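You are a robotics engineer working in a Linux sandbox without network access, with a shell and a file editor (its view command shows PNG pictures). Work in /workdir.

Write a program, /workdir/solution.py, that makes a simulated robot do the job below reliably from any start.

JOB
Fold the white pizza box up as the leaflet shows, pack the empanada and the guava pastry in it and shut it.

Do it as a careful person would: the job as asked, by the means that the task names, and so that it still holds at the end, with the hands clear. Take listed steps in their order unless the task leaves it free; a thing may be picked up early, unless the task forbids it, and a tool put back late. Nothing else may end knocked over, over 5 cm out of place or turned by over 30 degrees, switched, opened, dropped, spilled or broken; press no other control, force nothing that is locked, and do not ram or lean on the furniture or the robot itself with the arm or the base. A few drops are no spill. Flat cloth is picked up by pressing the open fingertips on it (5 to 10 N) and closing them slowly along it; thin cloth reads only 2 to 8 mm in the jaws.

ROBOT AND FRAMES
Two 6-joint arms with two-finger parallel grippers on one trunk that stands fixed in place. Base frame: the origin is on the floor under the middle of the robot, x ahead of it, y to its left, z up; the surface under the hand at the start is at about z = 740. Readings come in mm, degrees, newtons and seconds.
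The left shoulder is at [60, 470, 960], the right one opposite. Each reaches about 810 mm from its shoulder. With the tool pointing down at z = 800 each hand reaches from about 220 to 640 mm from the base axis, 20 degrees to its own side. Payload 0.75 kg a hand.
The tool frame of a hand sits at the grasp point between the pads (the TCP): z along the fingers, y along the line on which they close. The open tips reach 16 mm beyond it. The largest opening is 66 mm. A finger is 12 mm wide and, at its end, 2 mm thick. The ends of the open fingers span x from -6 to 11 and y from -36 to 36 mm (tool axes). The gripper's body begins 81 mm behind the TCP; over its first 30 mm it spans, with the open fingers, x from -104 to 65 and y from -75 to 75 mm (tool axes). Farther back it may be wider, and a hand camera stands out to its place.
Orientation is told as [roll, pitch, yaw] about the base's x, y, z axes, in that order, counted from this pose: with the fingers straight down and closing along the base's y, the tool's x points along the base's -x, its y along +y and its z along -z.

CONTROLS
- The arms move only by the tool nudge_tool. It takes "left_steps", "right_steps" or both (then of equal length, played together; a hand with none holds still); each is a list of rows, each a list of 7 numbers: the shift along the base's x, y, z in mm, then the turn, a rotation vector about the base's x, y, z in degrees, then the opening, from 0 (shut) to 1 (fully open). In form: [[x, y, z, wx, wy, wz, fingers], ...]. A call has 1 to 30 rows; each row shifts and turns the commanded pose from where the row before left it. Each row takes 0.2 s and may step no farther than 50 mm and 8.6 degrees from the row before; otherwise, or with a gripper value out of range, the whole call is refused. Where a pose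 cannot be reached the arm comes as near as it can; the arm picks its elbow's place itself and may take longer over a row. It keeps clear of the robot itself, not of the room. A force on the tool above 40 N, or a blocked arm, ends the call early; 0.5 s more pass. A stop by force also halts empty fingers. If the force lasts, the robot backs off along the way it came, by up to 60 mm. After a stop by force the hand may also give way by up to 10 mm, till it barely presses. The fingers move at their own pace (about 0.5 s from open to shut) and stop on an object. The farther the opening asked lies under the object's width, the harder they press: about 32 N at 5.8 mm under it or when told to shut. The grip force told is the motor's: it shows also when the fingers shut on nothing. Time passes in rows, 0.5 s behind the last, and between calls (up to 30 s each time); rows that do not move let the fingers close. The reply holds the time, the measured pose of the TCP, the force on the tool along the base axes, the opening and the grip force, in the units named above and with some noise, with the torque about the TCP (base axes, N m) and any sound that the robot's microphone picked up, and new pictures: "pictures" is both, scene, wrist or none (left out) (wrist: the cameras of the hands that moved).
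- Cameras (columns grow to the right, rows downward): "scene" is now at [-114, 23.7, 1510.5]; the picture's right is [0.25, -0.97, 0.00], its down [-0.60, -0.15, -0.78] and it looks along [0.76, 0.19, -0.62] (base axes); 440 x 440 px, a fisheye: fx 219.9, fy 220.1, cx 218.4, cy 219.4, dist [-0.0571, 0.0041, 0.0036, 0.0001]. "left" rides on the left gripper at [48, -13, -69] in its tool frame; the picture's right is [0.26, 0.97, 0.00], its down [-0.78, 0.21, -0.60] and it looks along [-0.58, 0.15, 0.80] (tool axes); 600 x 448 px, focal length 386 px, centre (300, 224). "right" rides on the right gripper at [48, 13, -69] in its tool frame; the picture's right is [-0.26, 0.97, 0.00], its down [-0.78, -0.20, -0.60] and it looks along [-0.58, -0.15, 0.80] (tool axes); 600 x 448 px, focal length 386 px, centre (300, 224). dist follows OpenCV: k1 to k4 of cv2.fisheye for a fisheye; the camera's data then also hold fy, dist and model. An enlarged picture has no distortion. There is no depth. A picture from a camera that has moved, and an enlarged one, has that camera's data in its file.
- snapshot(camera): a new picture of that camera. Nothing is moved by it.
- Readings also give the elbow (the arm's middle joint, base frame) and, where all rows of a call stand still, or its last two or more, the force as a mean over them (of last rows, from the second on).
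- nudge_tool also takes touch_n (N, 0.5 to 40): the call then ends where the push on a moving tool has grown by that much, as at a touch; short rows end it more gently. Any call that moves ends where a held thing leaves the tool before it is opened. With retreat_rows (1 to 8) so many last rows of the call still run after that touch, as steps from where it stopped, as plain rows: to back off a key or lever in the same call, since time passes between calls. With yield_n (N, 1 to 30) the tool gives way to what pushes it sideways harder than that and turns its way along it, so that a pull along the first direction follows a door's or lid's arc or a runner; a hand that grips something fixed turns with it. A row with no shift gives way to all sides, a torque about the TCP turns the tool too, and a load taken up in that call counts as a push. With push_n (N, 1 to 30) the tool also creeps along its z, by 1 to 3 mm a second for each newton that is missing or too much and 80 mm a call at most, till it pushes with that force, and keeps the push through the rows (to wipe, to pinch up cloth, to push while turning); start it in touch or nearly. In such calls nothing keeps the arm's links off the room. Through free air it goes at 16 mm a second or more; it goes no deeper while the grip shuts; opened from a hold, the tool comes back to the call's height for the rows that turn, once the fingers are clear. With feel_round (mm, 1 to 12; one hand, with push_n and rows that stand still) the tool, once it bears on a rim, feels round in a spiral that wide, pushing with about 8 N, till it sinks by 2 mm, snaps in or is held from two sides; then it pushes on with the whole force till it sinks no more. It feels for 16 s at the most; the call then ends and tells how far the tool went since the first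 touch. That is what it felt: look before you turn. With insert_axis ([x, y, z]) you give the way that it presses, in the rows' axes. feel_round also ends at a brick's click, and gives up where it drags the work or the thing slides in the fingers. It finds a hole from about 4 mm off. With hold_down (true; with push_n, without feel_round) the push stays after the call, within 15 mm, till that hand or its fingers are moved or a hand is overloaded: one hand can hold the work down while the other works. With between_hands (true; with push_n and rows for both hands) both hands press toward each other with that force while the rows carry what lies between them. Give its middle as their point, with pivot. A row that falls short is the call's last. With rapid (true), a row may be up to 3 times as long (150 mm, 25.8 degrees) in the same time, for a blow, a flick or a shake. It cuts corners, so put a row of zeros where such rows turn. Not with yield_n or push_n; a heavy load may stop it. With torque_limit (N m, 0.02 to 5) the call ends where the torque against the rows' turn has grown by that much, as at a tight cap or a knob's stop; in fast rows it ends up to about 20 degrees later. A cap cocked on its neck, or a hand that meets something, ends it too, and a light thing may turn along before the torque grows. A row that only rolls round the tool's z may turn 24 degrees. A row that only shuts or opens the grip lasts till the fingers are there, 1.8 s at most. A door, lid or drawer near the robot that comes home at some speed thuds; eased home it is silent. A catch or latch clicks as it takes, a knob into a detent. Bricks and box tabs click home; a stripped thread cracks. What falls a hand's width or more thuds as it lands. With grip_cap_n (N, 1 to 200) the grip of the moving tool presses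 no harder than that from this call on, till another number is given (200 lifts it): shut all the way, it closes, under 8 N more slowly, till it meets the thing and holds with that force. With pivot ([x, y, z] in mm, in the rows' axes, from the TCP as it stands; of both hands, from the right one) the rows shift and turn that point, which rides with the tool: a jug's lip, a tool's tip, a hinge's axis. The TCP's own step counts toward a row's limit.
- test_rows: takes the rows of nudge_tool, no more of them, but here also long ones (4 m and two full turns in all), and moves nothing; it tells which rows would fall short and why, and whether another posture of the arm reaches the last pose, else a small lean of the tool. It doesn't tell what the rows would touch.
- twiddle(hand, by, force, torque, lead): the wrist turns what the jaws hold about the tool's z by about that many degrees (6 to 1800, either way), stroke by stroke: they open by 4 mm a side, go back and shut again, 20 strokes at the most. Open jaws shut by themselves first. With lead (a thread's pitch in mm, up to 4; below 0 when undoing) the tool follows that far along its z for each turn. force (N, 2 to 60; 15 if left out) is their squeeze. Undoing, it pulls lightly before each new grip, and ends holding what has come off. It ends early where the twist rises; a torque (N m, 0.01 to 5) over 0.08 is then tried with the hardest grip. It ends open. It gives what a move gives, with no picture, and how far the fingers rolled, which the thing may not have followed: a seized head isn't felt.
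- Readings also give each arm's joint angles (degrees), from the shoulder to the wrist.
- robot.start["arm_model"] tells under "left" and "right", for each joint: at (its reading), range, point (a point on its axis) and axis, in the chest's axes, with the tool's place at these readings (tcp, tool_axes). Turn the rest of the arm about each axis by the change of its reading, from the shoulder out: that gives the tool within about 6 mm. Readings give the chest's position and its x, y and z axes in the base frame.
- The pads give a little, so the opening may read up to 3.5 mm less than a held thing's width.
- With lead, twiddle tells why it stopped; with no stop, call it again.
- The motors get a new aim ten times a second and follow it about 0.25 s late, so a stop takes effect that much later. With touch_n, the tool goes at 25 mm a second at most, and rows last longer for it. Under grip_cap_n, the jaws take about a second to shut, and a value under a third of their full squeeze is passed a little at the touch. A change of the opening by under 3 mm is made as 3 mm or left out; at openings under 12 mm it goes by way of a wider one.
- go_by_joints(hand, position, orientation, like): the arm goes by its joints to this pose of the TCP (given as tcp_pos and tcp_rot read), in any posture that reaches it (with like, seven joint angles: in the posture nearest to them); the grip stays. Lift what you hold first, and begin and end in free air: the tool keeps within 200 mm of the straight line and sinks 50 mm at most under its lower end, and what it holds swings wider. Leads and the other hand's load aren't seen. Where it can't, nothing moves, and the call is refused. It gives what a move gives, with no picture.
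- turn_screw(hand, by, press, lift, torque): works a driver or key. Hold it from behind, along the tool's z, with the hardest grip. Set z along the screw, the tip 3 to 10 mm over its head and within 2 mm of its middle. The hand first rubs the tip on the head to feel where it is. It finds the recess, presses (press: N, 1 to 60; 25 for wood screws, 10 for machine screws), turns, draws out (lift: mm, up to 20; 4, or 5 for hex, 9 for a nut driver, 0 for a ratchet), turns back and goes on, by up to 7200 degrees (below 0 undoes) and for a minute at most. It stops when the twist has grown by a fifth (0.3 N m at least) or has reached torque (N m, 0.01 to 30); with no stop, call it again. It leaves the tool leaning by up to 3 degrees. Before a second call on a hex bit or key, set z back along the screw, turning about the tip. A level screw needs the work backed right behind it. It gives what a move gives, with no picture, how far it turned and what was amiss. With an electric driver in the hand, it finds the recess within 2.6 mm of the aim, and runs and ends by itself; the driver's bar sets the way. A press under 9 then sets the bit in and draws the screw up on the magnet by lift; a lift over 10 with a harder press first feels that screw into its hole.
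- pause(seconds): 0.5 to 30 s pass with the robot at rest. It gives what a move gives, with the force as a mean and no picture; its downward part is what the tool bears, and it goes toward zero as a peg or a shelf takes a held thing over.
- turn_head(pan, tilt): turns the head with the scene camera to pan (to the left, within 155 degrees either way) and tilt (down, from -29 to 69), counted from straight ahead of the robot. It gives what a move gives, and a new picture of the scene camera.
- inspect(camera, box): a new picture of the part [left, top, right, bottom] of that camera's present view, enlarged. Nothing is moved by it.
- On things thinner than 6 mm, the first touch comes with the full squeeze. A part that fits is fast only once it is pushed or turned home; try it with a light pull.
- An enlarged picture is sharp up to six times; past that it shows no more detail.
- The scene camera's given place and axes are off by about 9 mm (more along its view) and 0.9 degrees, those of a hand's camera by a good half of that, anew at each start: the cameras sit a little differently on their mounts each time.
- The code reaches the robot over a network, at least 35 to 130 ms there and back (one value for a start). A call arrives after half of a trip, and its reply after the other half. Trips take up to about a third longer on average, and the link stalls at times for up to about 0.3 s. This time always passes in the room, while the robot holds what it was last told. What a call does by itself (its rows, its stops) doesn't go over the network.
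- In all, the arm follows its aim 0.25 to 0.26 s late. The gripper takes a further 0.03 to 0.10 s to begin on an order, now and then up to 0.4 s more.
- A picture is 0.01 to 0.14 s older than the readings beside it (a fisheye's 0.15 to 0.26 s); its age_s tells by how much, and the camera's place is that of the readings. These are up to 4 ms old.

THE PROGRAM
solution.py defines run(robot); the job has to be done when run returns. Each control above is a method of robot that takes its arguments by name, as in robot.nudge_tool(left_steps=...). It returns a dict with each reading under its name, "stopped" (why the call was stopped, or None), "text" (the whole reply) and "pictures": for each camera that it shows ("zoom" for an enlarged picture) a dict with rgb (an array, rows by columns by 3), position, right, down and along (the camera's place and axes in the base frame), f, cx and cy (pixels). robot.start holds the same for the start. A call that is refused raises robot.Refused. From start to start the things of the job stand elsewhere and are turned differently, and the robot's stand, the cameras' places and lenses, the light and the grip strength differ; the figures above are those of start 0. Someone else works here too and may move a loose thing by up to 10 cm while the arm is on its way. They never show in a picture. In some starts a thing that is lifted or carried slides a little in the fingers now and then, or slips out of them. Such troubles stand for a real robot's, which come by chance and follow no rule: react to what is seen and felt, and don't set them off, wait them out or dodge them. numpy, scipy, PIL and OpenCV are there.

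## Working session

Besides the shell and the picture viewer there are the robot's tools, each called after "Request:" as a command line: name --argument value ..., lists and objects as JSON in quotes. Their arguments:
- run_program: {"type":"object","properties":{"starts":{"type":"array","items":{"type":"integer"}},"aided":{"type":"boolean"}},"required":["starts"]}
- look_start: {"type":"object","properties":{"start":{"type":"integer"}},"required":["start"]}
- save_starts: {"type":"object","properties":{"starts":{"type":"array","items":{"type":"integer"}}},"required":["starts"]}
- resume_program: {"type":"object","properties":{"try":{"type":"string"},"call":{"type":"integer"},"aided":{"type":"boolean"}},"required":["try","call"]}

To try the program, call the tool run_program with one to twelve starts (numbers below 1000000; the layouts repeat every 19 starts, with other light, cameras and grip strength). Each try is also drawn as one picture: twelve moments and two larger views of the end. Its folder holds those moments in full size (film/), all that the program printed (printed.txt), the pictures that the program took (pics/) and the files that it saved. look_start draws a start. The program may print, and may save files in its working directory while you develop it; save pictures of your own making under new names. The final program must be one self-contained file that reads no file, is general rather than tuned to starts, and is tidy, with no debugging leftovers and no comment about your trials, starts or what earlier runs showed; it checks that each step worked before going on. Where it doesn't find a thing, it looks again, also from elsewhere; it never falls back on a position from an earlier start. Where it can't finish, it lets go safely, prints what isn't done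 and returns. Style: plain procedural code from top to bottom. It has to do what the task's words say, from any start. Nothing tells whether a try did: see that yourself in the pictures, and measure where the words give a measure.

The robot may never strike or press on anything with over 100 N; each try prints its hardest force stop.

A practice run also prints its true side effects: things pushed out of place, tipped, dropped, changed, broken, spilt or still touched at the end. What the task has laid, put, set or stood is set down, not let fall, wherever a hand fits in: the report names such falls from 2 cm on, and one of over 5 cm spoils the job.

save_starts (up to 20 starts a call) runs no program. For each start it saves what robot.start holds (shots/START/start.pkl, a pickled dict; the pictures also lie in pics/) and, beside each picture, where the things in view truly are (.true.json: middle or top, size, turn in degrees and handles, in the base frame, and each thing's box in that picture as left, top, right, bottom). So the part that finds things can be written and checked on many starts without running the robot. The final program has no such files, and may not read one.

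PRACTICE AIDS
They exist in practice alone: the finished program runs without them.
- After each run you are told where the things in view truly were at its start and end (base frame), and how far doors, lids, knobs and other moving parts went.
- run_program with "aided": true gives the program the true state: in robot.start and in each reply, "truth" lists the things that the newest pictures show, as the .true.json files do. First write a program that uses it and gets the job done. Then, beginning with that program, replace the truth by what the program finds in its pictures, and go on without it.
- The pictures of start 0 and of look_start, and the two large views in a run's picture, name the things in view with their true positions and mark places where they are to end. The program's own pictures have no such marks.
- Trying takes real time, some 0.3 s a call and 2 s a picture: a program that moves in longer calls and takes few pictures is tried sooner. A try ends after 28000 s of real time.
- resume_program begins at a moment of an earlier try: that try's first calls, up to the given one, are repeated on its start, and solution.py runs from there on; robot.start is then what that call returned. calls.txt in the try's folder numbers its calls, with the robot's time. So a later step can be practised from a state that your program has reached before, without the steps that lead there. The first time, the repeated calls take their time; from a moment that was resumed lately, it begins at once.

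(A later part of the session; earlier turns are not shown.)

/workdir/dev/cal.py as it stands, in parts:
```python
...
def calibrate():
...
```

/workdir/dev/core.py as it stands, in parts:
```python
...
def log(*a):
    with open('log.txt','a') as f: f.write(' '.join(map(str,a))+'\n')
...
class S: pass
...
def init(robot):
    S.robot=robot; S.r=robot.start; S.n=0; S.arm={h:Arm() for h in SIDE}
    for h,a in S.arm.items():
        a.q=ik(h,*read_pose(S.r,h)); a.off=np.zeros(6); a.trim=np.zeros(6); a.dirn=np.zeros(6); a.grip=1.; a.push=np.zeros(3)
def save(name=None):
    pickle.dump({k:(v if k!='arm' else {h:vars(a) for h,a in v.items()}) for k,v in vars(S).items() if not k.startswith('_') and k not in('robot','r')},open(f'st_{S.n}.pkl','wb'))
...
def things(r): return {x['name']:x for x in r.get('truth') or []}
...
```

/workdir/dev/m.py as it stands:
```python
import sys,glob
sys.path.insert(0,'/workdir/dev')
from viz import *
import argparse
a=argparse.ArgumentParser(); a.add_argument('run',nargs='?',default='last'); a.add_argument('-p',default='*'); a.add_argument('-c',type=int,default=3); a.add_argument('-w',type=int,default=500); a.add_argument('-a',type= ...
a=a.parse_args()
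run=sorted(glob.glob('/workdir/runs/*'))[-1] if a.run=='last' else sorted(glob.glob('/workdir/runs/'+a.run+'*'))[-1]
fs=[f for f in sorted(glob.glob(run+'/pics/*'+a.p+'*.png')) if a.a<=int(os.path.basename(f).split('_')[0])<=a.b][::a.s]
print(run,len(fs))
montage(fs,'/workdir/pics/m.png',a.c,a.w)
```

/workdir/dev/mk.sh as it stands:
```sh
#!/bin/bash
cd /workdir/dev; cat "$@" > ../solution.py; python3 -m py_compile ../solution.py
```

```bash
cd /workdir; cat dev/see.py; cat dev/cal.py; cat dev/dry.py; cat dev/viz.py; cat runs/036_start9/log.txt | tail -80; cat runs/036_start9/calls.txt | tail -50
```

```text
TABLE=740.
CARD=2.9
HALF=[(61,334.5),(72.5,296),(77.5,295.5),(77.5,288),(116.5,273),(116.5,183),(110,170),(101,156.5),(91,146),(85,141.5),(77.5,140),(77.5,134),(81,134),(81,84),(84.5,84),(84.5,138),(117,138),(127.3,118),(127.3,83.5),(129,83.5),(129,-83),(127.3,-83),(127,-123),(116.5,-142),(84.5,-142),(84.5,-83),(82,-83),(82,-134.5),(78.5,-134.5),(75.5,-186),(61.5,-186),(60,-189),(29,-189),(27.5,-186)]
OUTLINE=np.array(HALF+[(-u,v) for u,v in HALF[::-1]])
SLOT=np.array([(26.5,-77),(26.5,-81.5),(63,-81.5),(63,-77)])
def rim(poly,step=4.):
    """Points along a polygon's edges, with the normals that point to the card's side."""
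    P,N=[],[]
    for a,b in zip(poly,np.roll(poly,-1,0)):
        L=np.linalg.norm(b-a); t=(b-a)/max(L,1e-6)
        for s in np.arange(2.5,L-2,step) if L>8 else []:
            P.append([*(a+t*s),CARD]); N.append([t[1],-t[0],0])
    return np.array(P),np.array(N)
RIM_P,RIM_N=(np.vstack(x) for x in zip(rim(OUTLINE),rim(SLOT),rim(SLOT[::-1]*[-1,1])))
RIM_FINE=(abs(abs(RIM_P[:,0])-83)<3)&(abs(RIM_P[:,1])<139)|(abs(RIM_P[:,0])<65)&(abs(RIM_P[:,1]+79)<5)
def placed(box,P):
    return np.asarray(P,float)@rz(box[2]).T+[box[0],box[1],TABLE]
def shifted(c,p,R):
    """The camera after a turn R about its own place and a shift p."""
    return dict(c,position=c['position']+p,right=R@c['right'],down=R@c['down'],along=R@c['along'])
def carried(c,old,new):
    """The camera after the frame that it rides on went from one pose to another."""
    R=new[1]@old[1].T
    return shifted(c,new[0]+R@(c['position']-old[0])-c['position'],R)
HOME_FRAME=(np.zeros(3),np.eye(3))
def take(h,r=None):
    r=r or call('snapshot',camera=h)
    c=carried(r['pictures'][h],read_pose(r,h),HOME_FRAME)
    return dict(c,hand=h,q=ik(h,*read_pose(r,h)))
def true_cam(c,off=None,mount=None):
    if 'hand' not in c:
        m=S.head if mount is None else mount
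        return shifted(c,m[:3],rv(m[3:]))
    a=S.arm[c['hand']]; m=a.mount if mount is None else mount
    return carried(shifted(c,m[:3],rv(m[3:])),HOME_FRAME,fk(c['hand'],c['q']+(a.off if off is None else off)))
def dark_parts(c):
    v=c['rgb'].max(2)
    m=cv2.morphologyEx((v<.36*np.percentile(v,92)).astype(np.uint8),cv2.MORPH_OPEN,np.ones((11,11)))
    return cv2.dilate(m,np.ones((7,7)))
def prepared(c):
    if 'white' not in c:
        b=cv2.GaussianBlur(c['rgb'][...,2].astype(np.float32),(0,0),.8)
        c['white']=b*200/np.percentile(b,92); c['dark']=dark_parts(c)
    return c
def top_view(c,img,xs,ys,z):
    X,Y=np.meshgrid(xs,ys,indexing='ij'); P=np.stack([X,Y,0*X+z],-1)
    uv=project(c,P).astype(np.float32); h,w=img.shape[:2]
    seen=(uv>2).all(-1)&(uv<[w-3,h-3]).all(-1)&((P-c['position'])@c['along']>20)
    return cv2.remap(img,uv[...,0],uv[...,1],cv2.INTER_LINEAR),seen
def match_blank(c,centre,span,yaws):
    """Best place and yaw of the flat blank's outline in a picture, within span of centre."""
    s=3.; n=int((span+350)/s); xs=centre[0]+np.arange(-n,n+1)*s; ys=centre[1]+np.arange(-n,n+1)*s
    white,seen=top_view(c,c['white'],xs,ys,TABLE+CARD); dark,_=top_view(c,c['dark'],xs,ys,TABLE+CARD)
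    good=cv2.erode((seen&(dark==0)).astype(np.uint8),np.ones((5,5)))
    white=cv2.GaussianBlur(white,(0,0),1.)
    g=np.stack(np.gradient(white),-1)*good[...,None]; m=np.linalg.norm(g,axis=-1,keepdims=True)
    g=cv2.GaussianBlur((g*m/(m*m+25)).astype(np.float32),(0,0),1.5)
    best=(-1e9,); k=int(350/s)
    for yaw in yaws:
        T=np.zeros((2*k+1,2*k+1,2),np.float32); ij=np.round((RIM_P[~RIM_FINE]@rz(yaw).T)[:,:2]/s).astype(int)+k
        np.add.at(T,(ij[:,0],ij[:,1]),(RIM_N[~RIM_FINE]@rz(yaw).T)[:,:2])
        score=cv2.matchTemplate(g,T,cv2.TM_CCORR); i,j=np.unravel_index(score.argmax(),score.shape)
        best=max(best,(float(score[i,j]),xs[i+k],ys[j+k],yaw))
    return np.array(best[1:]),best[0]
def find_edges(c,X,N,T,w,img=None,least=10):
    """For model points X (tangent T, brighter toward N) the nearest edge in the picture, within w pixels."""
    uv=project(c,X); t=project(c,X+T)-uv; n=np.c_[t[:,1],-t[:,0]]/(np.linalg.norm(t,axis=1)[:,None]+1e-9)
    n*=np.where(((project(c,X+N)-uv)*n).sum(1)<0,-1,1)[:,None]
    s=np.arange(-w-1,w+1.1,.5); Q=uv[:,None]+n[:,None]*s[None,:,None]; at=[Q[...,1],Q[...,0]]
    v=map_coordinates(c['white'] if img is None else img,at,order=1,cval=np.nan)
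    bad=np.isnan(v)|(map_coordinates(c['dark'],at,order=0,cval=1)>0 if img is None else False)
    g=np.where(bad[:,4:]|bad[:,:-4],0,v[:,4:]-v[:,:-4]); s=s[2:-2]; i=np.arange(len(g))
    k=np.clip((g*np.exp(-.5*(s/w)**2)).argmax(1),1,len(s)-2)
    seen=~bad[:,len(s)//2+2]&((X-c['position'])@c['along']>30)
    off=s[k]+np.clip(.25*(g[i,k-1]-g[i,k+1])/np.minimum(g[i,k-1]-2*g[i,k]+g[i,k+1],-1e-6),-.5,.5)
    return uv+n*off[:,None],n,seen&(g[i,k]>least),seen
def misfit(c,X,uv,n): return ((project(c,X)-uv)*n).sum(1)
def trace_blank(c,box,wide=True,widths=(24,16,10,6,4,3)):
    """Lays the outline on a picture; gives the edge points that agree with it, and their share of those in view."""
    X=placed(box,RIM_P); N=RIM_N@rz(box[2]).T; T=np.cross(N,[0,0,1]); x=np.zeros(6)
    if wide:
        found,_=match_blank(c,box[:2],60,box[2]+np.arange(-10,10.1,2))
        c=carried(c,(placed(found,[0,0,0]),rz(found[2])),(placed(box,[0,0,0]),rz(box[2])))
    for w in widths:
        uv,n,ok,seen=find_edges(shifted(c,x[:3],rv(x[3:])),X,N,T,w); ok&=~RIM_FINE|(w<7)
        x=least_squares(lambda y:np.r_[misfit(shifted(c,y[:3],rv(y[3:])),X[ok],uv[ok],n[ok]),y[:3]/20,y[3:]/4],x,loss='cauchy',f_scale=max(.7,w/6),max_nfev=15).x
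    ok&=abs(misfit(shifted(c,x[:3],rv(x[3:])),X,uv,n))<1.5
    return (RIM_P[ok],uv[ok],n[ok]),ok.sum()/max(seen.sum(),150)
def finger_edges():
    X,N,T=[],[],[]
    for s in(-1,1):
        a,b=np.array([-1.53,33*s,16]),np.array([8.29,33*s,16])
        for p,d,n in((a,b-a,[0,0,1]),(a,[-10.5,2.8*s,-30],[-1,0,0]),(b+[0,2*s,0],[4.5,9.4*s,-22],[.3,s,.5])):
            for f in np.linspace(.15,.9,12): X.append(p+f*np.array(d)); N.append(n); T.append(np.array(d)/np.linalg.norm(d))
    return np.array(X),np.array(N,float),np.array(T)
def fit_mount(views):
    """How a hand's camera sits on its mount, from the open fingers, which stand still in all its pictures."""
    c=views[0]; X,N,T=finger_edges()
    img=cv2.GaussianBlur(np.mean([v['rgb'].mean(2) for v in views],0).astype(np.float32),(0,0),.8)
    img=np.sqrt(img/np.percentile(img,90))*200; best=None
    for z in(-8,0,8):
        x=np.array([0,0,z,0,0,0.])
        for w in(60,45,30,18,10,5,3):
            uv,n,ok,_=find_edges(shifted(c,x[:3],rv(x[3:])),X,N,T,w,img,8)
            x=least_squares(lambda y:np.r_[misfit(shifted(c,y[:3],rv(y[3:])),X[ok],uv[ok],n[ok]),y[:3]/8,y[3:]/.6*(1+w/4)],x,loss='soft_l1',f_scale=max(.5,w/10)).x
        good=(ok&(abs(misfit(shifted(c,x[:3],rv(x[3:])),X,uv,n))<1)).mean()
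        if best is None or good>best[1]: best=(x,good)
        if good>.9: break
    return best
TYPICAL=np.array([40,22,95,5,62,-20.])
def adjust(views):
    """Joint offsets, camera mounts and the blank's place that explain all traced outlines at once."""
    hands=list(SIDE); X=finger_edges()[0][[0,11,36,47]]
    def unpack(x): return x[:3],x[3:9],{h:(x[9+12*i:15+12*i],x[15+12*i:21+12*i]) for i,h in enumerate(hands)}
    def tips(c,m): return (X-c['position']-m[:3])@rv(m[3:])
    first={v['hand']:v for v in views if 'hand' in v}
    def residuals(x):
        box,head,arms=unpack(x); out=[head[:3]/7,head[3:]/.7]
        for v in views:
            cam=true_cam(v,*arms[v['hand']]) if 'hand' in v else true_cam(v,mount=head)
            P,uv,n=v['edges']; out.append(misfit(cam,placed(box,P),uv,n)*.3)
        for h,(off,m) in arms.items():
            out+=[off/[2,1.5,2,4,3,4.],m[3:]/.35,jac(h,TYPICAL)[:3]@np.radians(off)/4]
            out.append((tips(first[h],m)-tips(first[h],S.arm[h].by_fingers)).ravel()/.25 if h in first else m[:3])
        return np.concatenate(out)
    x=least_squares(residuals,np.r_[S.box,S.head,*[np.r_[S.arm[h].off,S.arm[h].mount] for h in hands]],max_nfev=12)
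    S.box,S.head,arms=unpack(x.x)
    for h in hands: S.arm[h].off,S.arm[h].mount=arms[h]
    return np.sqrt(np.mean(x.fun**2))/.3
def upright(lean,toward,roll): return rv(rz(toward)@[0,-lean,0])@rz(roll)@DOWN
def set_box(box):
    S.box=np.array(box,float); S.c=placed(S.box,[0,0,0]); S.B=rz(S.box[2])
def free(p,R,g=1.): return (np.array(p,float),R,g,np.zeros(3),np.zeros(3))
def view_pose(h,P,R,d):
    s=SIDE[h]; p=P-R@(np.array([-.58,-.15*s,.8])*d+[48,13*s,-69]); home=np.array([60,-470*s,0])
    while reach(h,p,R)>555: p=p+5*np.r_[(home-p)[:2],0]/np.linalg.norm((home-p)[:2])
    return free(p,R)
def calibrate():
    set_box([380,90,0]); S.head=np.zeros(6)
    for h,s in SIDE.items(): jump(h,[300,-430*s,1000],rz(50*s)@DOWN)
    head(10,55)
    sc=prepared(zoom([380,70,TABLE],95))
    box,score=match_blank(sc,(380,90),220,np.arange(-60,61,3)); set_box(box)
    sc['edges'],share=trace_blank(sc,S.box); views=[sc]; log('blank',box,score,share)
    for i,(lean,toward,roll,d,v) in enumerate(((5,90,75,330,0),(12,150,35,270,-10),(15,20,110,280,20))):
        r=go(pictures='wrist',step=40,turn=7.5,rest=1,**{h:view_pose(h,W(0,50-s*(70+v),0),upright(lean,toward*s,roll*s),d) for h,s in SIDE.items()})
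        for h,a in S.arm.items():
            v=prepared(take(h,r)); views.append(v)
            if i!=1: a.mount,good=fit_mount([v for v in views if v.get('hand')==h]); a.by_fingers=a.mount; log(h,'mount',a.mount,good)
            v['edges'],v['share']=trace_blank(true_cam(v),S.box,i==0,(24,16,10,6,4,3)); log(h,'%.2f'%v['share'],len(v['edges'][0]))
            a.goal=fk(h,ik(h,*a.goal)-a.off)
        rms=adjust([v for v in views if v.get('share',1)>.7]); set_box(S.box)
        for h,a in S.arm.items(): a.goal=fk(h,ik(h,*a.goal)+a.off); log(h,a.off,a.mount)
        log('rms',rms,S.box,S.head)
"""usage: dry.py [stand_x] ; runs solution.py's dry(robot) with a fake robot and reports reach, joints and clearances"""
import sys,numpy as np,importlib.util,os
from scipy.spatial import cKDTree
os.chdir('/tmp')
spec=importlib.util.spec_from_file_location('sol','/workdir/solution.py'); M=importlib.util.module_from_spec(spec); spec.loader.exec_module(M)
S=M.S; STAND=float(sys.argv[1]) if len(sys.argv)>1 else 515
def box(x,y,z,s=9):
    g=[np.linspace(a,b,max(2,int((b-a)/s)+1)) for a,b in(x,y,z)]
    P=np.stack(np.meshgrid(*g),-1).reshape(-1,3)
    return P[((P==P.min(0))|(P==P.max(0))).any(1)]
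def hand(h,g):
    s=M.SIDE[h]; w=33*g; F=[]
    for k in(-1,1):
        for z,x0,x1,t in((16,-1.5,8.3,2),(5,-5,10,6.5),(-6,-9,13,11),(-20,-14,15,17),(-40,-20,18,26),(-60,-25,20,35),(-80,-28,20,42)):
            F+=[(x,k*(w+y),z) for x in(x0,(x0+x1)/2,x1) for y in(0,t/2,t)]
    return np.vstack([F,box((-35,25),(-52,52),(-111,-81)),box((-104,-58),(-21,21),(-125,-88)),box((-60,-30),(-12,12),(-135,-110)),box((36,65),(13*s-12,13*s+12),(-100,-62)),box((-30,30),(-30,30),(-215,-111),14)])
def cloud(h,p,R,g):
    q=M.ik(h,p,R); P=M.chain(h,q)[0]
    ring=np.vstack([np.eye(3),-np.eye(3)])*28
    arm=(np.linspace(P[2],P[3],12)[:,None]+ring).reshape(-1,3)
    return np.vstack([hand(h,g)@R.T+p,arm]),q
T=[0]
def check(tag,way):
    n=len(next(iter(way.values()))); rep={h:dict(reach=0,plate=999,stand=999,low=999,q=[]) for h in way}; gap=999
    for i in range(n):
        C={}
        for h,a in S.arm.items():
            p,R,g=way[h][i][:3] if h in way else (*a.goal,a.grip)
            C[h],q=cloud(h,p,R,g)
            if h in way:
                r=rep[h]; P=C[h]; r['reach']=max(r['reach'],M.reach(h,p,R)); r['q'].append(q)
                r['plate']=min(r['plate'],np.hypot(np.maximum(P[:,0]-184,0),np.maximum(P[:,2]-833,0)).min())
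                k=P[:,2]<1015; r['stand']=min(r['stand'],(STAND+.3*(P[k,2]-740)-P[k,0]).min() if k.any() else 999)
                r['low']=min(r['low'],P[126:,2].min()-740)
        gap=min(gap,cKDTree(C['left']).query(C['right'])[0].min())
    out=f'{T[0]:5.1f} {tag:7s} n{n:<3d} gap{gap:4.0f}{"!" if gap<15 else " "}'
    for h,r in rep.items():
        q=np.array(r['q']); bad=(abs(np.diff(q,axis=0)).max() if n>1 else 0)>25 or abs(q[:,5]).max()>170 or abs(q[:,3]).max()>170 or q[:,4].max()>125 or q[:,4].min()<12
        out+=f" | {h[0]} r{r['reach']:.0f}{'!' if r['reach']>592 else ''} pl{r['plate']:.0f}{'!' if r['plate']<6 else ''} st{r['stand']:.0f}{'!' if r['stand']<6 else ''} lo{r['low']:.0f} q{np.round(q[-1]).astype(int)}{'!' if bad else ''}"
    if '!' in out or len(sys.argv)>2: print(out)
M.DRY=check; M.log=lambda *a:None; M.save=lambda *a:None; M.show=lambda *a:None; M.angles=lambda r:None
def call(name,**kw):
    S.n+=1
    if name=='nudge_tool': T[0]+=.6+.2*len(kw.get('left_steps') or kw['right_steps'])
    for h,a in S.arm.items(): a.q=M.ik(h,*a.goal)-a.off
    return dict(stopped=None,text='')
M.call=call; S.ang=__import__("collections").defaultdict(lambda:2.5); M.truth_box=lambda *a,**k:None; M.shots=lambda *a:None
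M.run(type('R',(),{'start':{}})); print('time',T[0])
import json,pickle,glob,os
import numpy as np, cv2
from PIL import Image, ImageDraw
def load(png):
    c=json.load(open(png[:-4]+'.json'))
    c={k:(np.array(v) if isinstance(v,list) else v) for k,v in c.items()}
    c['rgb']=np.array(Image.open(png).convert('RGB'))
    return c
def project(c,P):
    d=np.asarray(P,float)-c['position']
    x,y,z=d@c['right'],d@c['down'],d@c['along']
    if c.get('model')=='fisheye':
        r=np.hypot(x,y)+1e-9; th=np.arctan2(r,z); k=c['dist']
        td=th*(1+k[0]*th**2+k[1]*th**4+k[2]*th**6+k[3]*th**8)
        return np.stack([c['cx']+c['f']*td*x/r,c['cy']+c['fy']*td*y/r],-1)
    z=np.maximum(z,1e-3)
    return np.stack([c['cx']+c['f']*x/z,c['cy']+c['f']*y/z],-1)
def top(c,x0,x1,y0,y1,s,z=742):
    xs=np.arange(x1,x0,-s); ys=np.arange(y1,y0,-s)
    X,Y=np.meshgrid(xs,ys,indexing='ij')
    uv=project(c,np.stack([X,Y,np.full_like(X,z,dtype=float)],-1)).astype(np.float32)
    return cv2.remap(c['rgb'],uv[...,0],uv[...,1],cv2.INTER_CUBIC)
def montage(fs,out,cols=3,w=640,labels=None):
    ims=[Image.open(f).convert('RGB') if isinstance(f,str) else Image.fromarray(f) for f in fs]
    ims=[im.resize((w,int(im.height*w/im.width)),Image.LANCZOS) for im in ims]
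    h=max(i.height for i in ims)
    W=Image.new('RGB',(w*cols,h*((len(ims)+cols-1)//cols)))
    d=ImageDraw.Draw(W)
    for i,im in enumerate(ims):
        W.paste(im,((i%cols)*w,(i//cols)*h))
        t=labels[i] if labels else (os.path.basename(fs[i]) if isinstance(fs[i],str) else str(i))
        d.rectangle([(i%cols)*w,(i//cols)*h,(i%cols)*w+7*len(t)+4,(i//cols)*h+12],fill=(0,0,0))
        d.text(((i%cols)*w+2,(i//cols)*h),t,fill=(255,255,0))
    W.save(out)
     > box (407, 149, 741, -1.0, 0) LS=148 RS=75 LBE=-31.7 LFE=-31.8
35 off l at -115.8,8.6,26.0 err 1.5,0.6,0.8 F 3,-4,2 w66 r378 
     > box (407, 149, 741, -1.0, 0) LS=81 RS=75 LBE=-11.8 LFE=-11.8
TRUE [402.6 152.2  -1.1] 5
37 pinch l at -82.5,8.2,22.5 err 0.1,0.2,1.5 F -2,4,1 w2 r399 
37 pinch r at 4.0,-130.9,69.3 err -1.0,-0.9,-0.7 F 5,5,-6 w0 r489 
     > box (409, 146, 742, -1.0, 0) LS=86 RS=75 LBE=-11.8 LFE=-11.8
38 carry l at -80.5,8.7,21.6 err 2.0,0.7,0.6 F -4,9,6 w2 r400 
     > box (353, 109, 741, 0.0, 0) LS=87 RS=75 LBE=-11.8 LFE=-11.8
39 let l at -85.7,8.1,69.5 err -0.7,0.1,-0.5 F 0,1,-7 w40 r403 
     > box (353, 109, 741, 0.0, 0) LS=81 RS=75 LBE=-11.8 LFE=-11.8
TRUE [348.4 111.8   0.4] 5
41 ear l at 64.0,41.7,3.3 err -1.0,1.7,0.4 F -1,2,23 w0 r431 
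41 ear r at 116.1,-116.1,47.0 err -0.4,-0.0,2.0 F -2,-2,1 w0 r535 
     > box (353, 109, 741, 0.0, 0) LS=81 RS=75 LBE=-11.8 LFE=-11.8
42 ear r at 52.2,-68.2,43.1 err -0.6,-0.6,-1.9 F -6,-11,2 w0 r533 
     > box (353, 109, 741, 0.0, 0) LS=81 RS=70 LBE=-11.8 LFE=-11.8 RFE=138
43 off r at 65.1,-111.9,96.6 err 1.2,0.2,1.6 F -0,-0,-5 w0 r507 
     > box (353, 109, 741, 0.0, 0) LS=81 RS=69 LBE=-11.8 LFE=-11.8 RFE=75
44 ear l at -68.4,41.9,3.6 err -0.8,1.9,0.7 F 2,3,26 w0 r335 
44 ear r at -116.9,-115.8,47.1 err -0.4,0.2,2.1 F -2,-3,2 w0 r438 
     > box (351, 111, 741, 0.0, 0) LS=81 RS=69 LBE=-11.8 LFE=-11.8 RFE=75
45 ear r at -52.5,-69.0,43.6 err 0.4,-1.4,-1.4 F -3,-9,2 w0 r511 
     > box (351, 110, 741, 0.0, 0) LS=80 RS=69 LBE=-11.8 LFE=130 RFE=75
46 off r at -62.5,-111.5,96.0 err 1.4,0.6,1.0 F 0,-1,-6 w0 r472 
     > box (351, 110, 741, 0.0, 0) LS=78 RS=69 LBE=-11.8 LFE=71 RFE=75
47 ear l at -116.4,117.0,46.8 err 0.1,1.0,1.8 F -2,2,2 w0 r288 
47 ear r at -63.0,-39.0,2.1 err -1.0,1.0,-0.8 F 2,5,20 w0 r491 
     > box (351, 110, 741, -1.0, 0) LS=70 RS=69 LBE=-6.3 LFE=29 RFE=75
48 ear l at -51.2,69.0,44.2 err 1.7,1.4,-0.8 F -5,5,2 w0 r369 
     > box (353, 108, 741, -2.0, 0) LS=75 RS=69 LBE=136 LFE=13 RFE=75
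49 off l at -62.9,113.1,96.0 err 1.0,0.9,1.0 F -0,3,-6 w0 r334 
     > box (353, 108, 741, -2.0, 0) LS=72 RS=69 LBE=74 LFE=17 RFE=75
50 ear l at 116.1,117.0,47.0 err -0.5,0.9,2.0 F -2,1,1 w0 r417 
50 ear r at 70.0,-39.5,1.2 err -0.6,0.5,-1.7 F 4,7,21 w0 r558 
     > box (351, 104, 741, -2.0, 0) LS=72 RS=69 LBE=74 LFE=17 RFE=75
51 ear l at 53.7,69.2,44.4 err 0.9,1.6,-0.6 F -6,7,2 w0 r395 
     > box (351, 104, 741, -2.0, 0) LS=72 RS=74 LBE=74 RBE=125 LFE=17 RFE=75
52 off l at 65.6,112.3,96.3 err 1.7,0.2,1.3 F -1,0,-6 w0 r382 
     > box (351, 104, 741, -2.0, 0) LS=72 RS=72 LBE=74 RBE=67 LFE=17 RFE=75
TRUE [346.6 106.8  -1.8] 5
     > box (351, 104, 741, -2.0, 0) LS=72 RS=72 LBE=74 RBE=67 LFE=17 RFE=75
55 pre l at -2.1,51.1,3.2 err -2.1,1.1,0.3 F -2,3,25 w0 r379 
55 pre r at 0.5,-194.2,21.7 err 0.5,0.8,1.7 F -3,-2,0 w66 r485 
     > box (349, 101, 741, -3.0, 0) LS=72 RS=72 LBE=74 RBE=67 LFE=17 RFE=75
56 land r at -1.1,-196.7,-1.8 err -1.1,-1.7,-2.3 F 3,2,11 w66 r483 
     > box (349, 101, 741, -3.0, 0) LS=72 RS=72 LBE=74 RBE=67 LFE=17 RFE=75
57 push l at -2.1,51.1,3.2 err -2.1,1.1,0.3 F -2,6,25 w0 r379 
57 push r at -3.2,-188.1,-1.6 err -3.2,-2.1,-2.1 F -7,-18,6 w66 r491 
     > box (349, 101, 741, -3.0, 0) LS=72 RS=72 LBE=74 RBE=67 LFE=17 RFE=75
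58 lift r at -2.4,-172.3,47.9 err -2.4,0.6,0.6 F -1,-5,-6 w66 r517 
     > box (350, 101, 741, -3.0, 0) LS=64 RS=72 LBE=74 RBE=67 LFE=30 RFE=75 FW=15 WT=17 IW=15
59 out r at 0.9,-194.5,-0.9 err 0.9,-1.8,-1.4 F 0,-1,10 w66 r415 
     > box (350, 101, 741, -3.0, 0) LS=64 RS=72 LBE=74 RBE=67 LFE=32 RFE=75 WT=1.8
60 push r at -0.9,-186.4,-0.6 err -0.9,-3.6,-1.1 F -8,-18,8 w66 r422 
     > box (350, 101, 741, -3.0, 0) LS=64 RS=72 LBE=74 RBE=67 LFE=32 RFE=75 WT=1.8
61 lift l at -1.8,51.0,3.2 err -1.8,1.0,0.3 F -1,2,25 w0 r379 
61 lift r at 0.4,-151.7,69.5 err 0.4,-0.7,1.0 F -0,-2,-6 w66 r422 
     > box (350, 101, 741, -3.0, 0) LS=60 RS=72 LBE=74 RBE=67 LFE=54 RFE=75 FW=37 WT=14 IW=9.3
62 up r at 2.0,-84.2,47.0 err 2.0,2.8,7.0 F -3,-8,9 w66 r472 
     > box (350, 101, 741, -3.0, 0) LS=62 RS=70 LBE=74 RBE=67 LFE=100 RFE=104 FW=95 WT=4.4
63 off r at 0.8,-214.6,57.1 err 0.8,0.4,2.1 F 6,6,-5 w66 r376 
     > box (350, 101, 741, -3.0, 0) LS=64 RS=70 LBE=74 RBE=67 LFE=64 RFE=75 FW=46 WT=4.1
     > box (350, 101, 741, -3.0, 0) LS=64 RS=70 LBE=74 RBE=67 LFE=64 RFE=75 FW=46 WT=4.1
65 roll r at 1.5,-121.6,52.8 err 1.5,-1.6,-0.2 F -6,-10,3 w41 r439 
     > box (350, 101, 741, -3.0, 0) LS=63 RS=70 LBE=74 RBE=67 LFE=88 RFE=89 FW=87 WT=5.8 IW=2.4
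66 roll r at 3.0,-98.5,46.1 err 3.0,-2.5,0.1 F -5,-12,4 w41 r461 
     > box (350, 101, 741, -3.0, 0) LS=64 RS=69 LBE=74 RBE=67 LFE=111 RFE=121 FW=99 WT=16 IW=10
67 roll r at 3.6,-86.9,40.2 err 3.6,1.1,6.2 F -5,-11,7 w41 r503 
     > box (350, 101, 741, -3.0, 0) LS=64 RS=67 LBE=74 RBE=67 LFE=137 RFE=144 FW=106 WT=41 IW=12
68 roll r at 4.0,-77.6,39.8 err 4.0,10.4,17.8 F -3,-4,10 w30 r549 
     > box (350, 101, 741, -3.0, 0) LS=66 RS=65 LBE=74 RBE=67 LFE=158 RFE=158 FW=106 WT=67 IW=10
69 roll r at 4.1,-80.6,34.1 err 4.1,7.4,14.1 F -3,-8,9 w21 r558 
     > box (350, 101, 741, -3.0, 0) LS=64 RS=64 LBE=74 RBE=67 LFE=169 RFE=169 FW=105 WT=103 IW=7.7
70 shut r at 4.3,-78.1,34.3 err 4.3,4.9,14.3 F -7,-13,13 w12 r566 
     > box (350, 101, 741, -3.0, 0) LS=64 RS=64 LBE=74 RBE=67 LFE=169 RFE=169 FW=99 WT=144 IW=-10.0
71 open r at 0.5,-84.4,74.3 err 0.5,-1.4,-0.7 F 0,0,-5 w34 r569 
     > box (350, 101, 741, -3.0, 0) LS=64 RS=63 LBE=74 RBE=67 LFE=97 RFE=98 FW=60 WT=79 IW=1.6
TRUE [345.  103.8  -2.3] 5
     > box (350, 101, 741, -3.0, 0) LS=64 RS=63 LBE=74 RBE=67 LFE=94 RFE=96 FW=59 WT=77 IW=1.6
24 48.1 s nudge_tool
25 48.2 s snapshot
26 54.5 s nudge_tool
27 56.7 s nudge_tool
28 57.9 s nudge_tool
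29 59.1 s nudge_tool
30 62.1 s nudge_tool
31 64.1 s nudge_tool
32 65.3 s nudge_tool
33 67.9 s nudge_tool
34 73.3 s nudge_tool
35 75.2 s nudge_tool
36 75.3 s snapshot
37 77.7 s nudge_tool
38 79.7 s nudge_tool
39 81.1 s nudge_tool
40 81.2 s snapshot
41 85.5 s nudge_tool
42 90.1 s nudge_tool
43 91.7 s nudge_tool
44 95.1 s nudge_tool
45 99.7 s nudge_tool
46 101.3 s nudge_tool
47 104.0 s nudge_tool
48 108.6 s nudge_tool
49 110.2 s nudge_tool
50 113.4 s nudge_tool
51 118.1 s nudge_tool
52 119.7 s nudge_tool
53 119.8 s snapshot
54 119.9 s inspect
55 123.2 s nudge_tool
56 124.4 s nudge_tool
57 125.6 s nudge_tool
58 128.4 s nudge_tool
59 130.6 s nudge_tool
60 131.9 s nudge_tool
61 134.9 s nudge_tool
62 138.7 s nudge_tool
63 140.5 s nudge_tool
64 140.6 s inspect
65 143.1 s nudge_tool
66 144.5 s nudge_tool
67 145.9 s nudge_tool
68 147.3 s nudge_tool
69 148.3 s nudge_tool
70 150.4 s nudge_tool
71 152.2 s nudge_tool
72 152.3 s snapshot
73 152.4 s inspect
```

```bash
cd /workdir; python3 dev/m.py 036 -c 3 -w 520; ls runs/036_start9 runs/036_start9/pics
```

```text
/workdir/runs/036_start9 11
runs/036_start9:
calls.txt
film
film.png
log.txt
pics
printed.txt
solution.py
st_25.pkl
st_26.pkl
st_27.pkl
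st_28.pkl
st_29.pkl
st_30.pkl
st_31.pkl
st_32.pkl
st_33.pkl
st_34.pkl
st_35.pkl
st_36.pkl
st_37.pkl
st_38.pkl
st_39.pkl
st_40.pkl
st_41.pkl
st_42.pkl
st_43.pkl
st_44.pkl
st_45.pkl
st_46.pkl
st_47.pkl
st_48.pkl
st_49.pkl
st_50.pkl
st_51.pkl
st_52.pkl
st_53.pkl
st_54.pkl
st_55.pkl
st_56.pkl
st_57.pkl
st_58.pkl
st_59.pkl
st_60.pkl
st_61.pkl
st_62.pkl
st_63.pkl
st_64.pkl
st_65.pkl
st_66.pkl
st_67.pkl
st_68.pkl
st_69.pkl
st_70.pkl
st_71.pkl
st_72.pkl
st_73.pkl

runs/036_start9/pics:
038_scene.json
038_scene.png
053_scene.json
053_scene.png
058_scene.json
058_scene.png
076_scene.json
076_scene.png
077_zoom.json
077_zoom.png
089_zoom.json
089_zoom.png
092_right.json
092_right.png
095_right.json
095_right.png
096_right.json
096_right.png
098_scene.json
098_scene.png
099_zoom.json
099_zoom.png
```

View /workdir/pics/m.png

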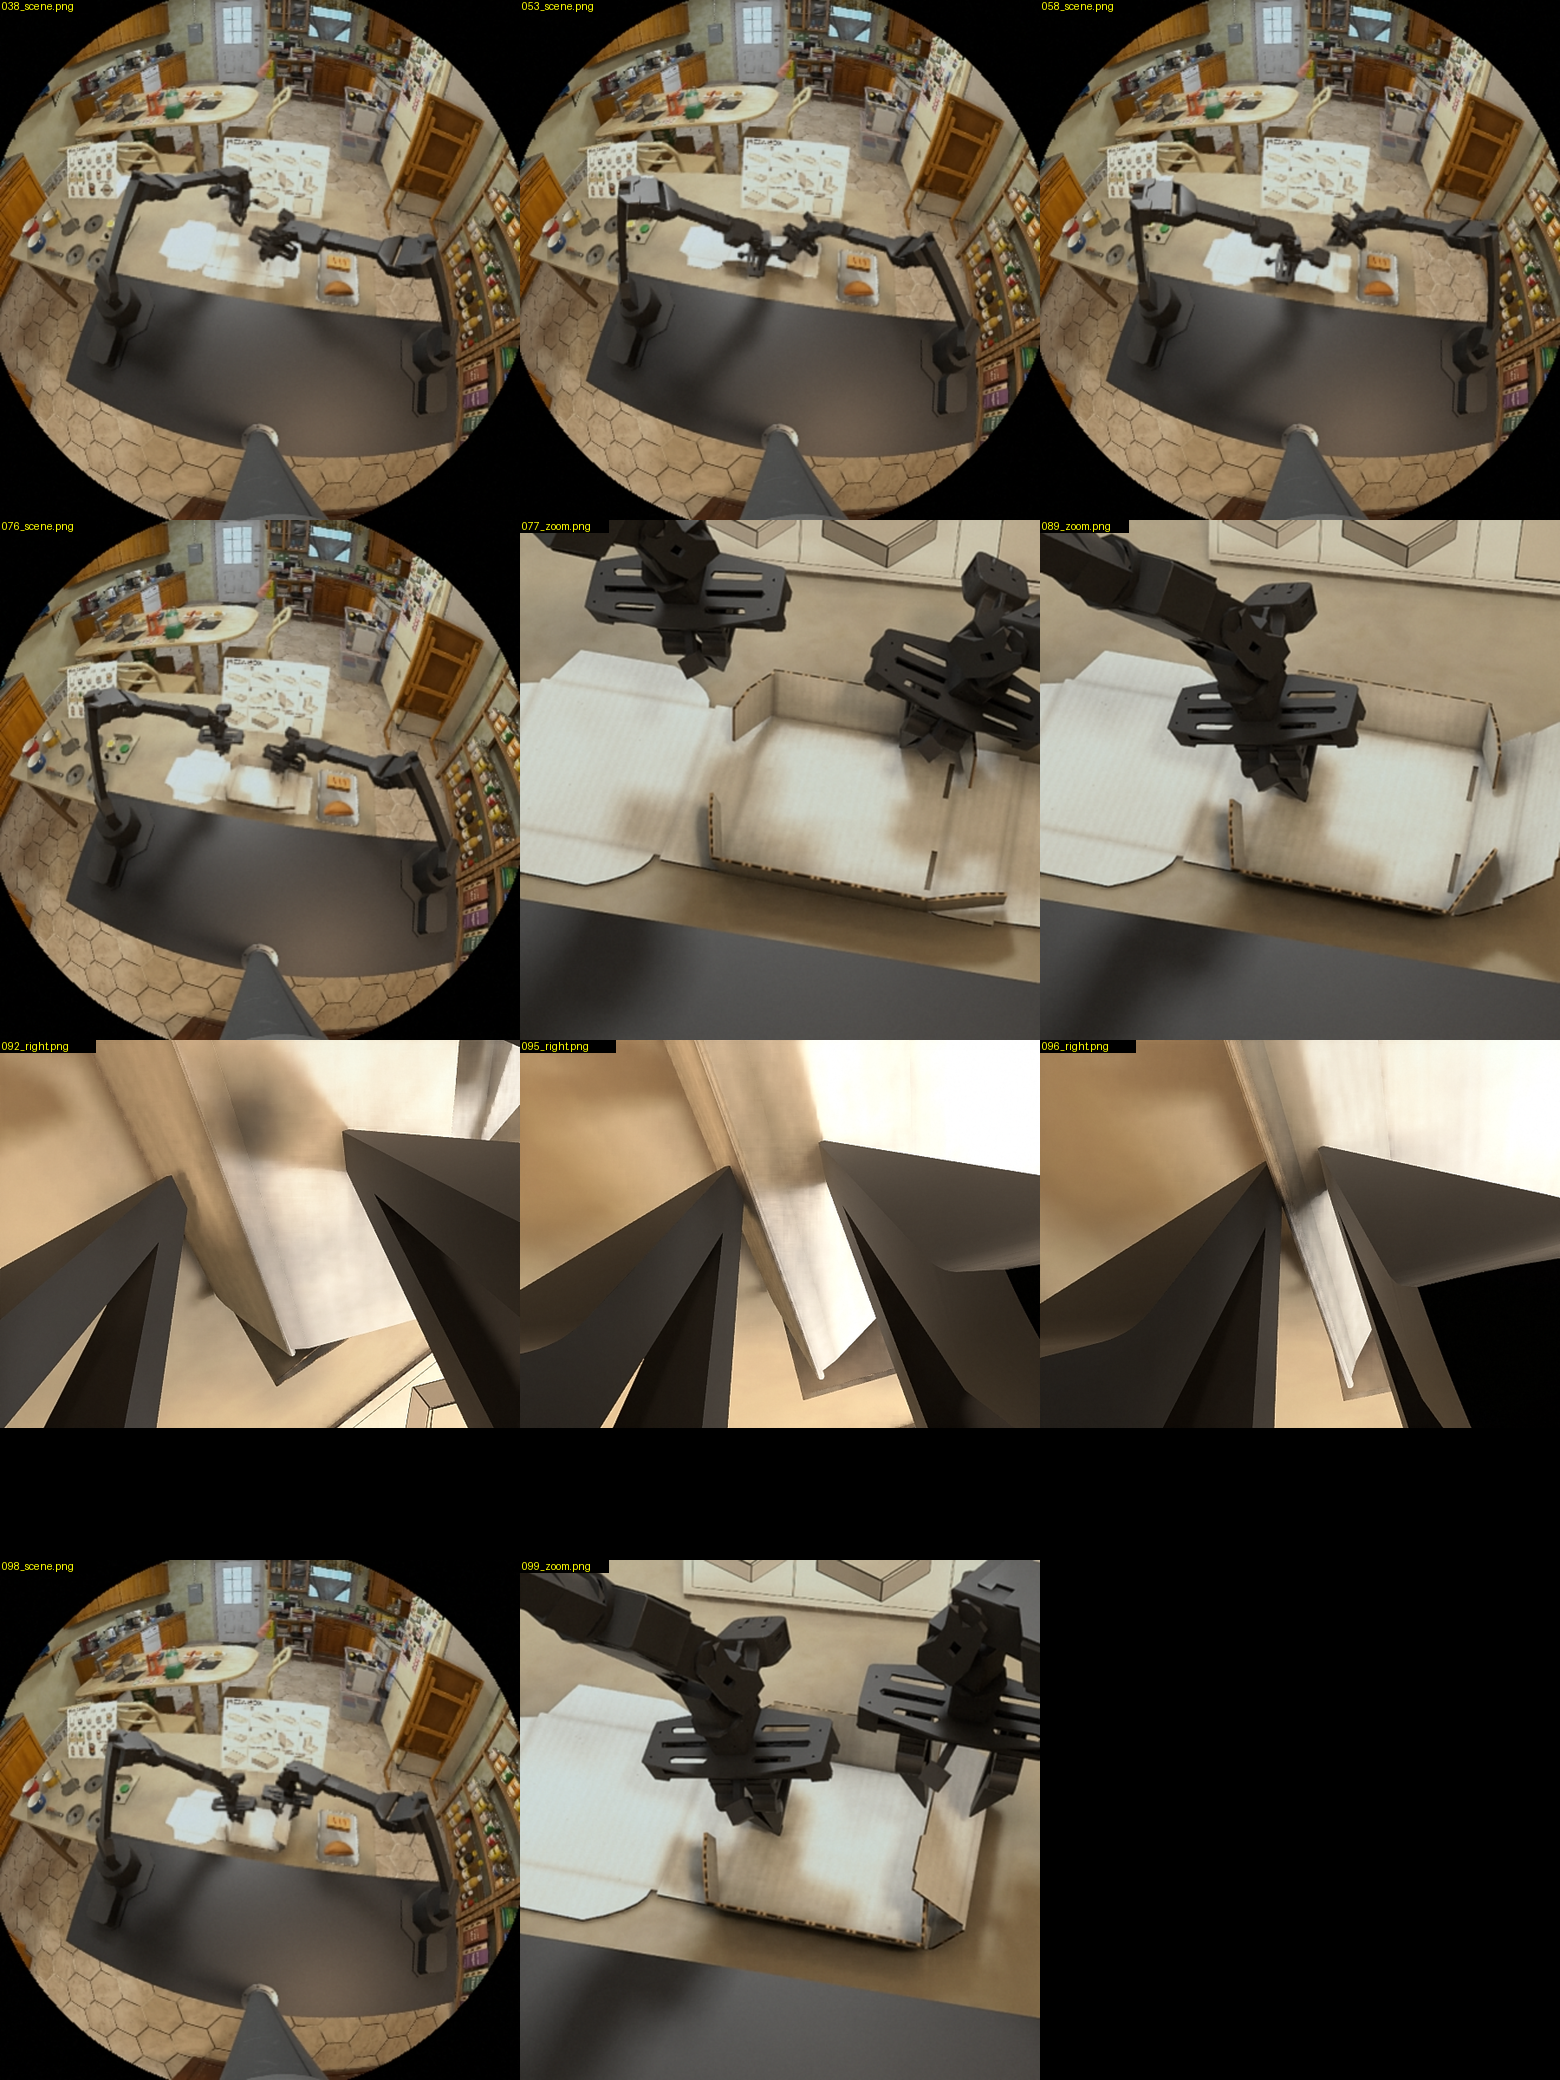

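View /workdir/runs/036_start9/film.png

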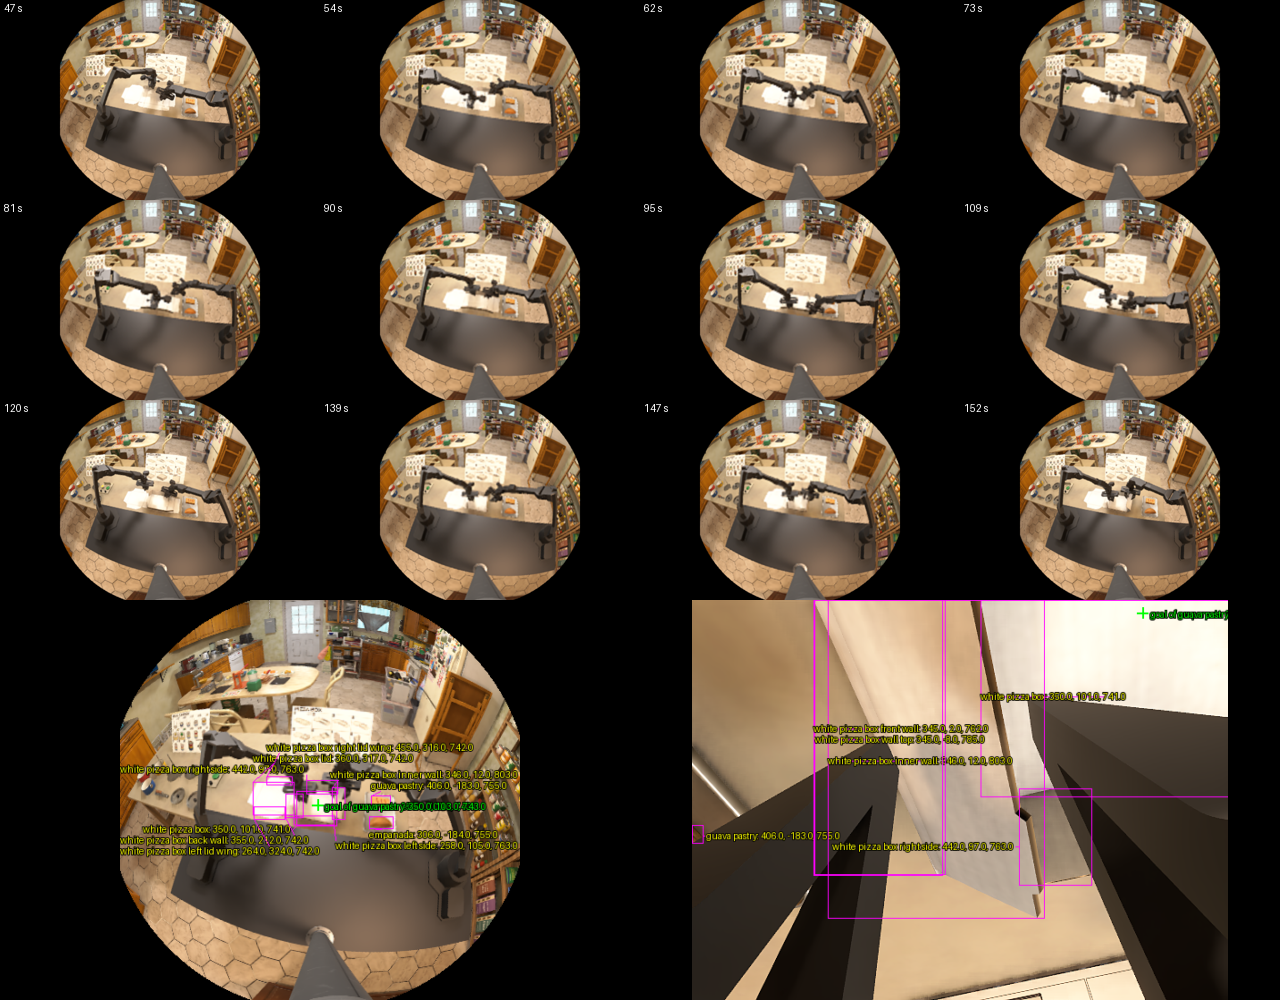

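```bash
cd /workdir/dev; cat > e8.py <<'E'
def main(robot):
    import time
    init(robot); t0=time.time()
    b=things(robot.start)['white pizza box']
    calibrate()
    log('EST',S.box,'TRUE',b['centre'],b['yaw'],'t',S.r['t'],'real',t0,time.time())
    save()
E
./mk.sh core.py see.py cal.py e8.py
```

```text
(no output)
```

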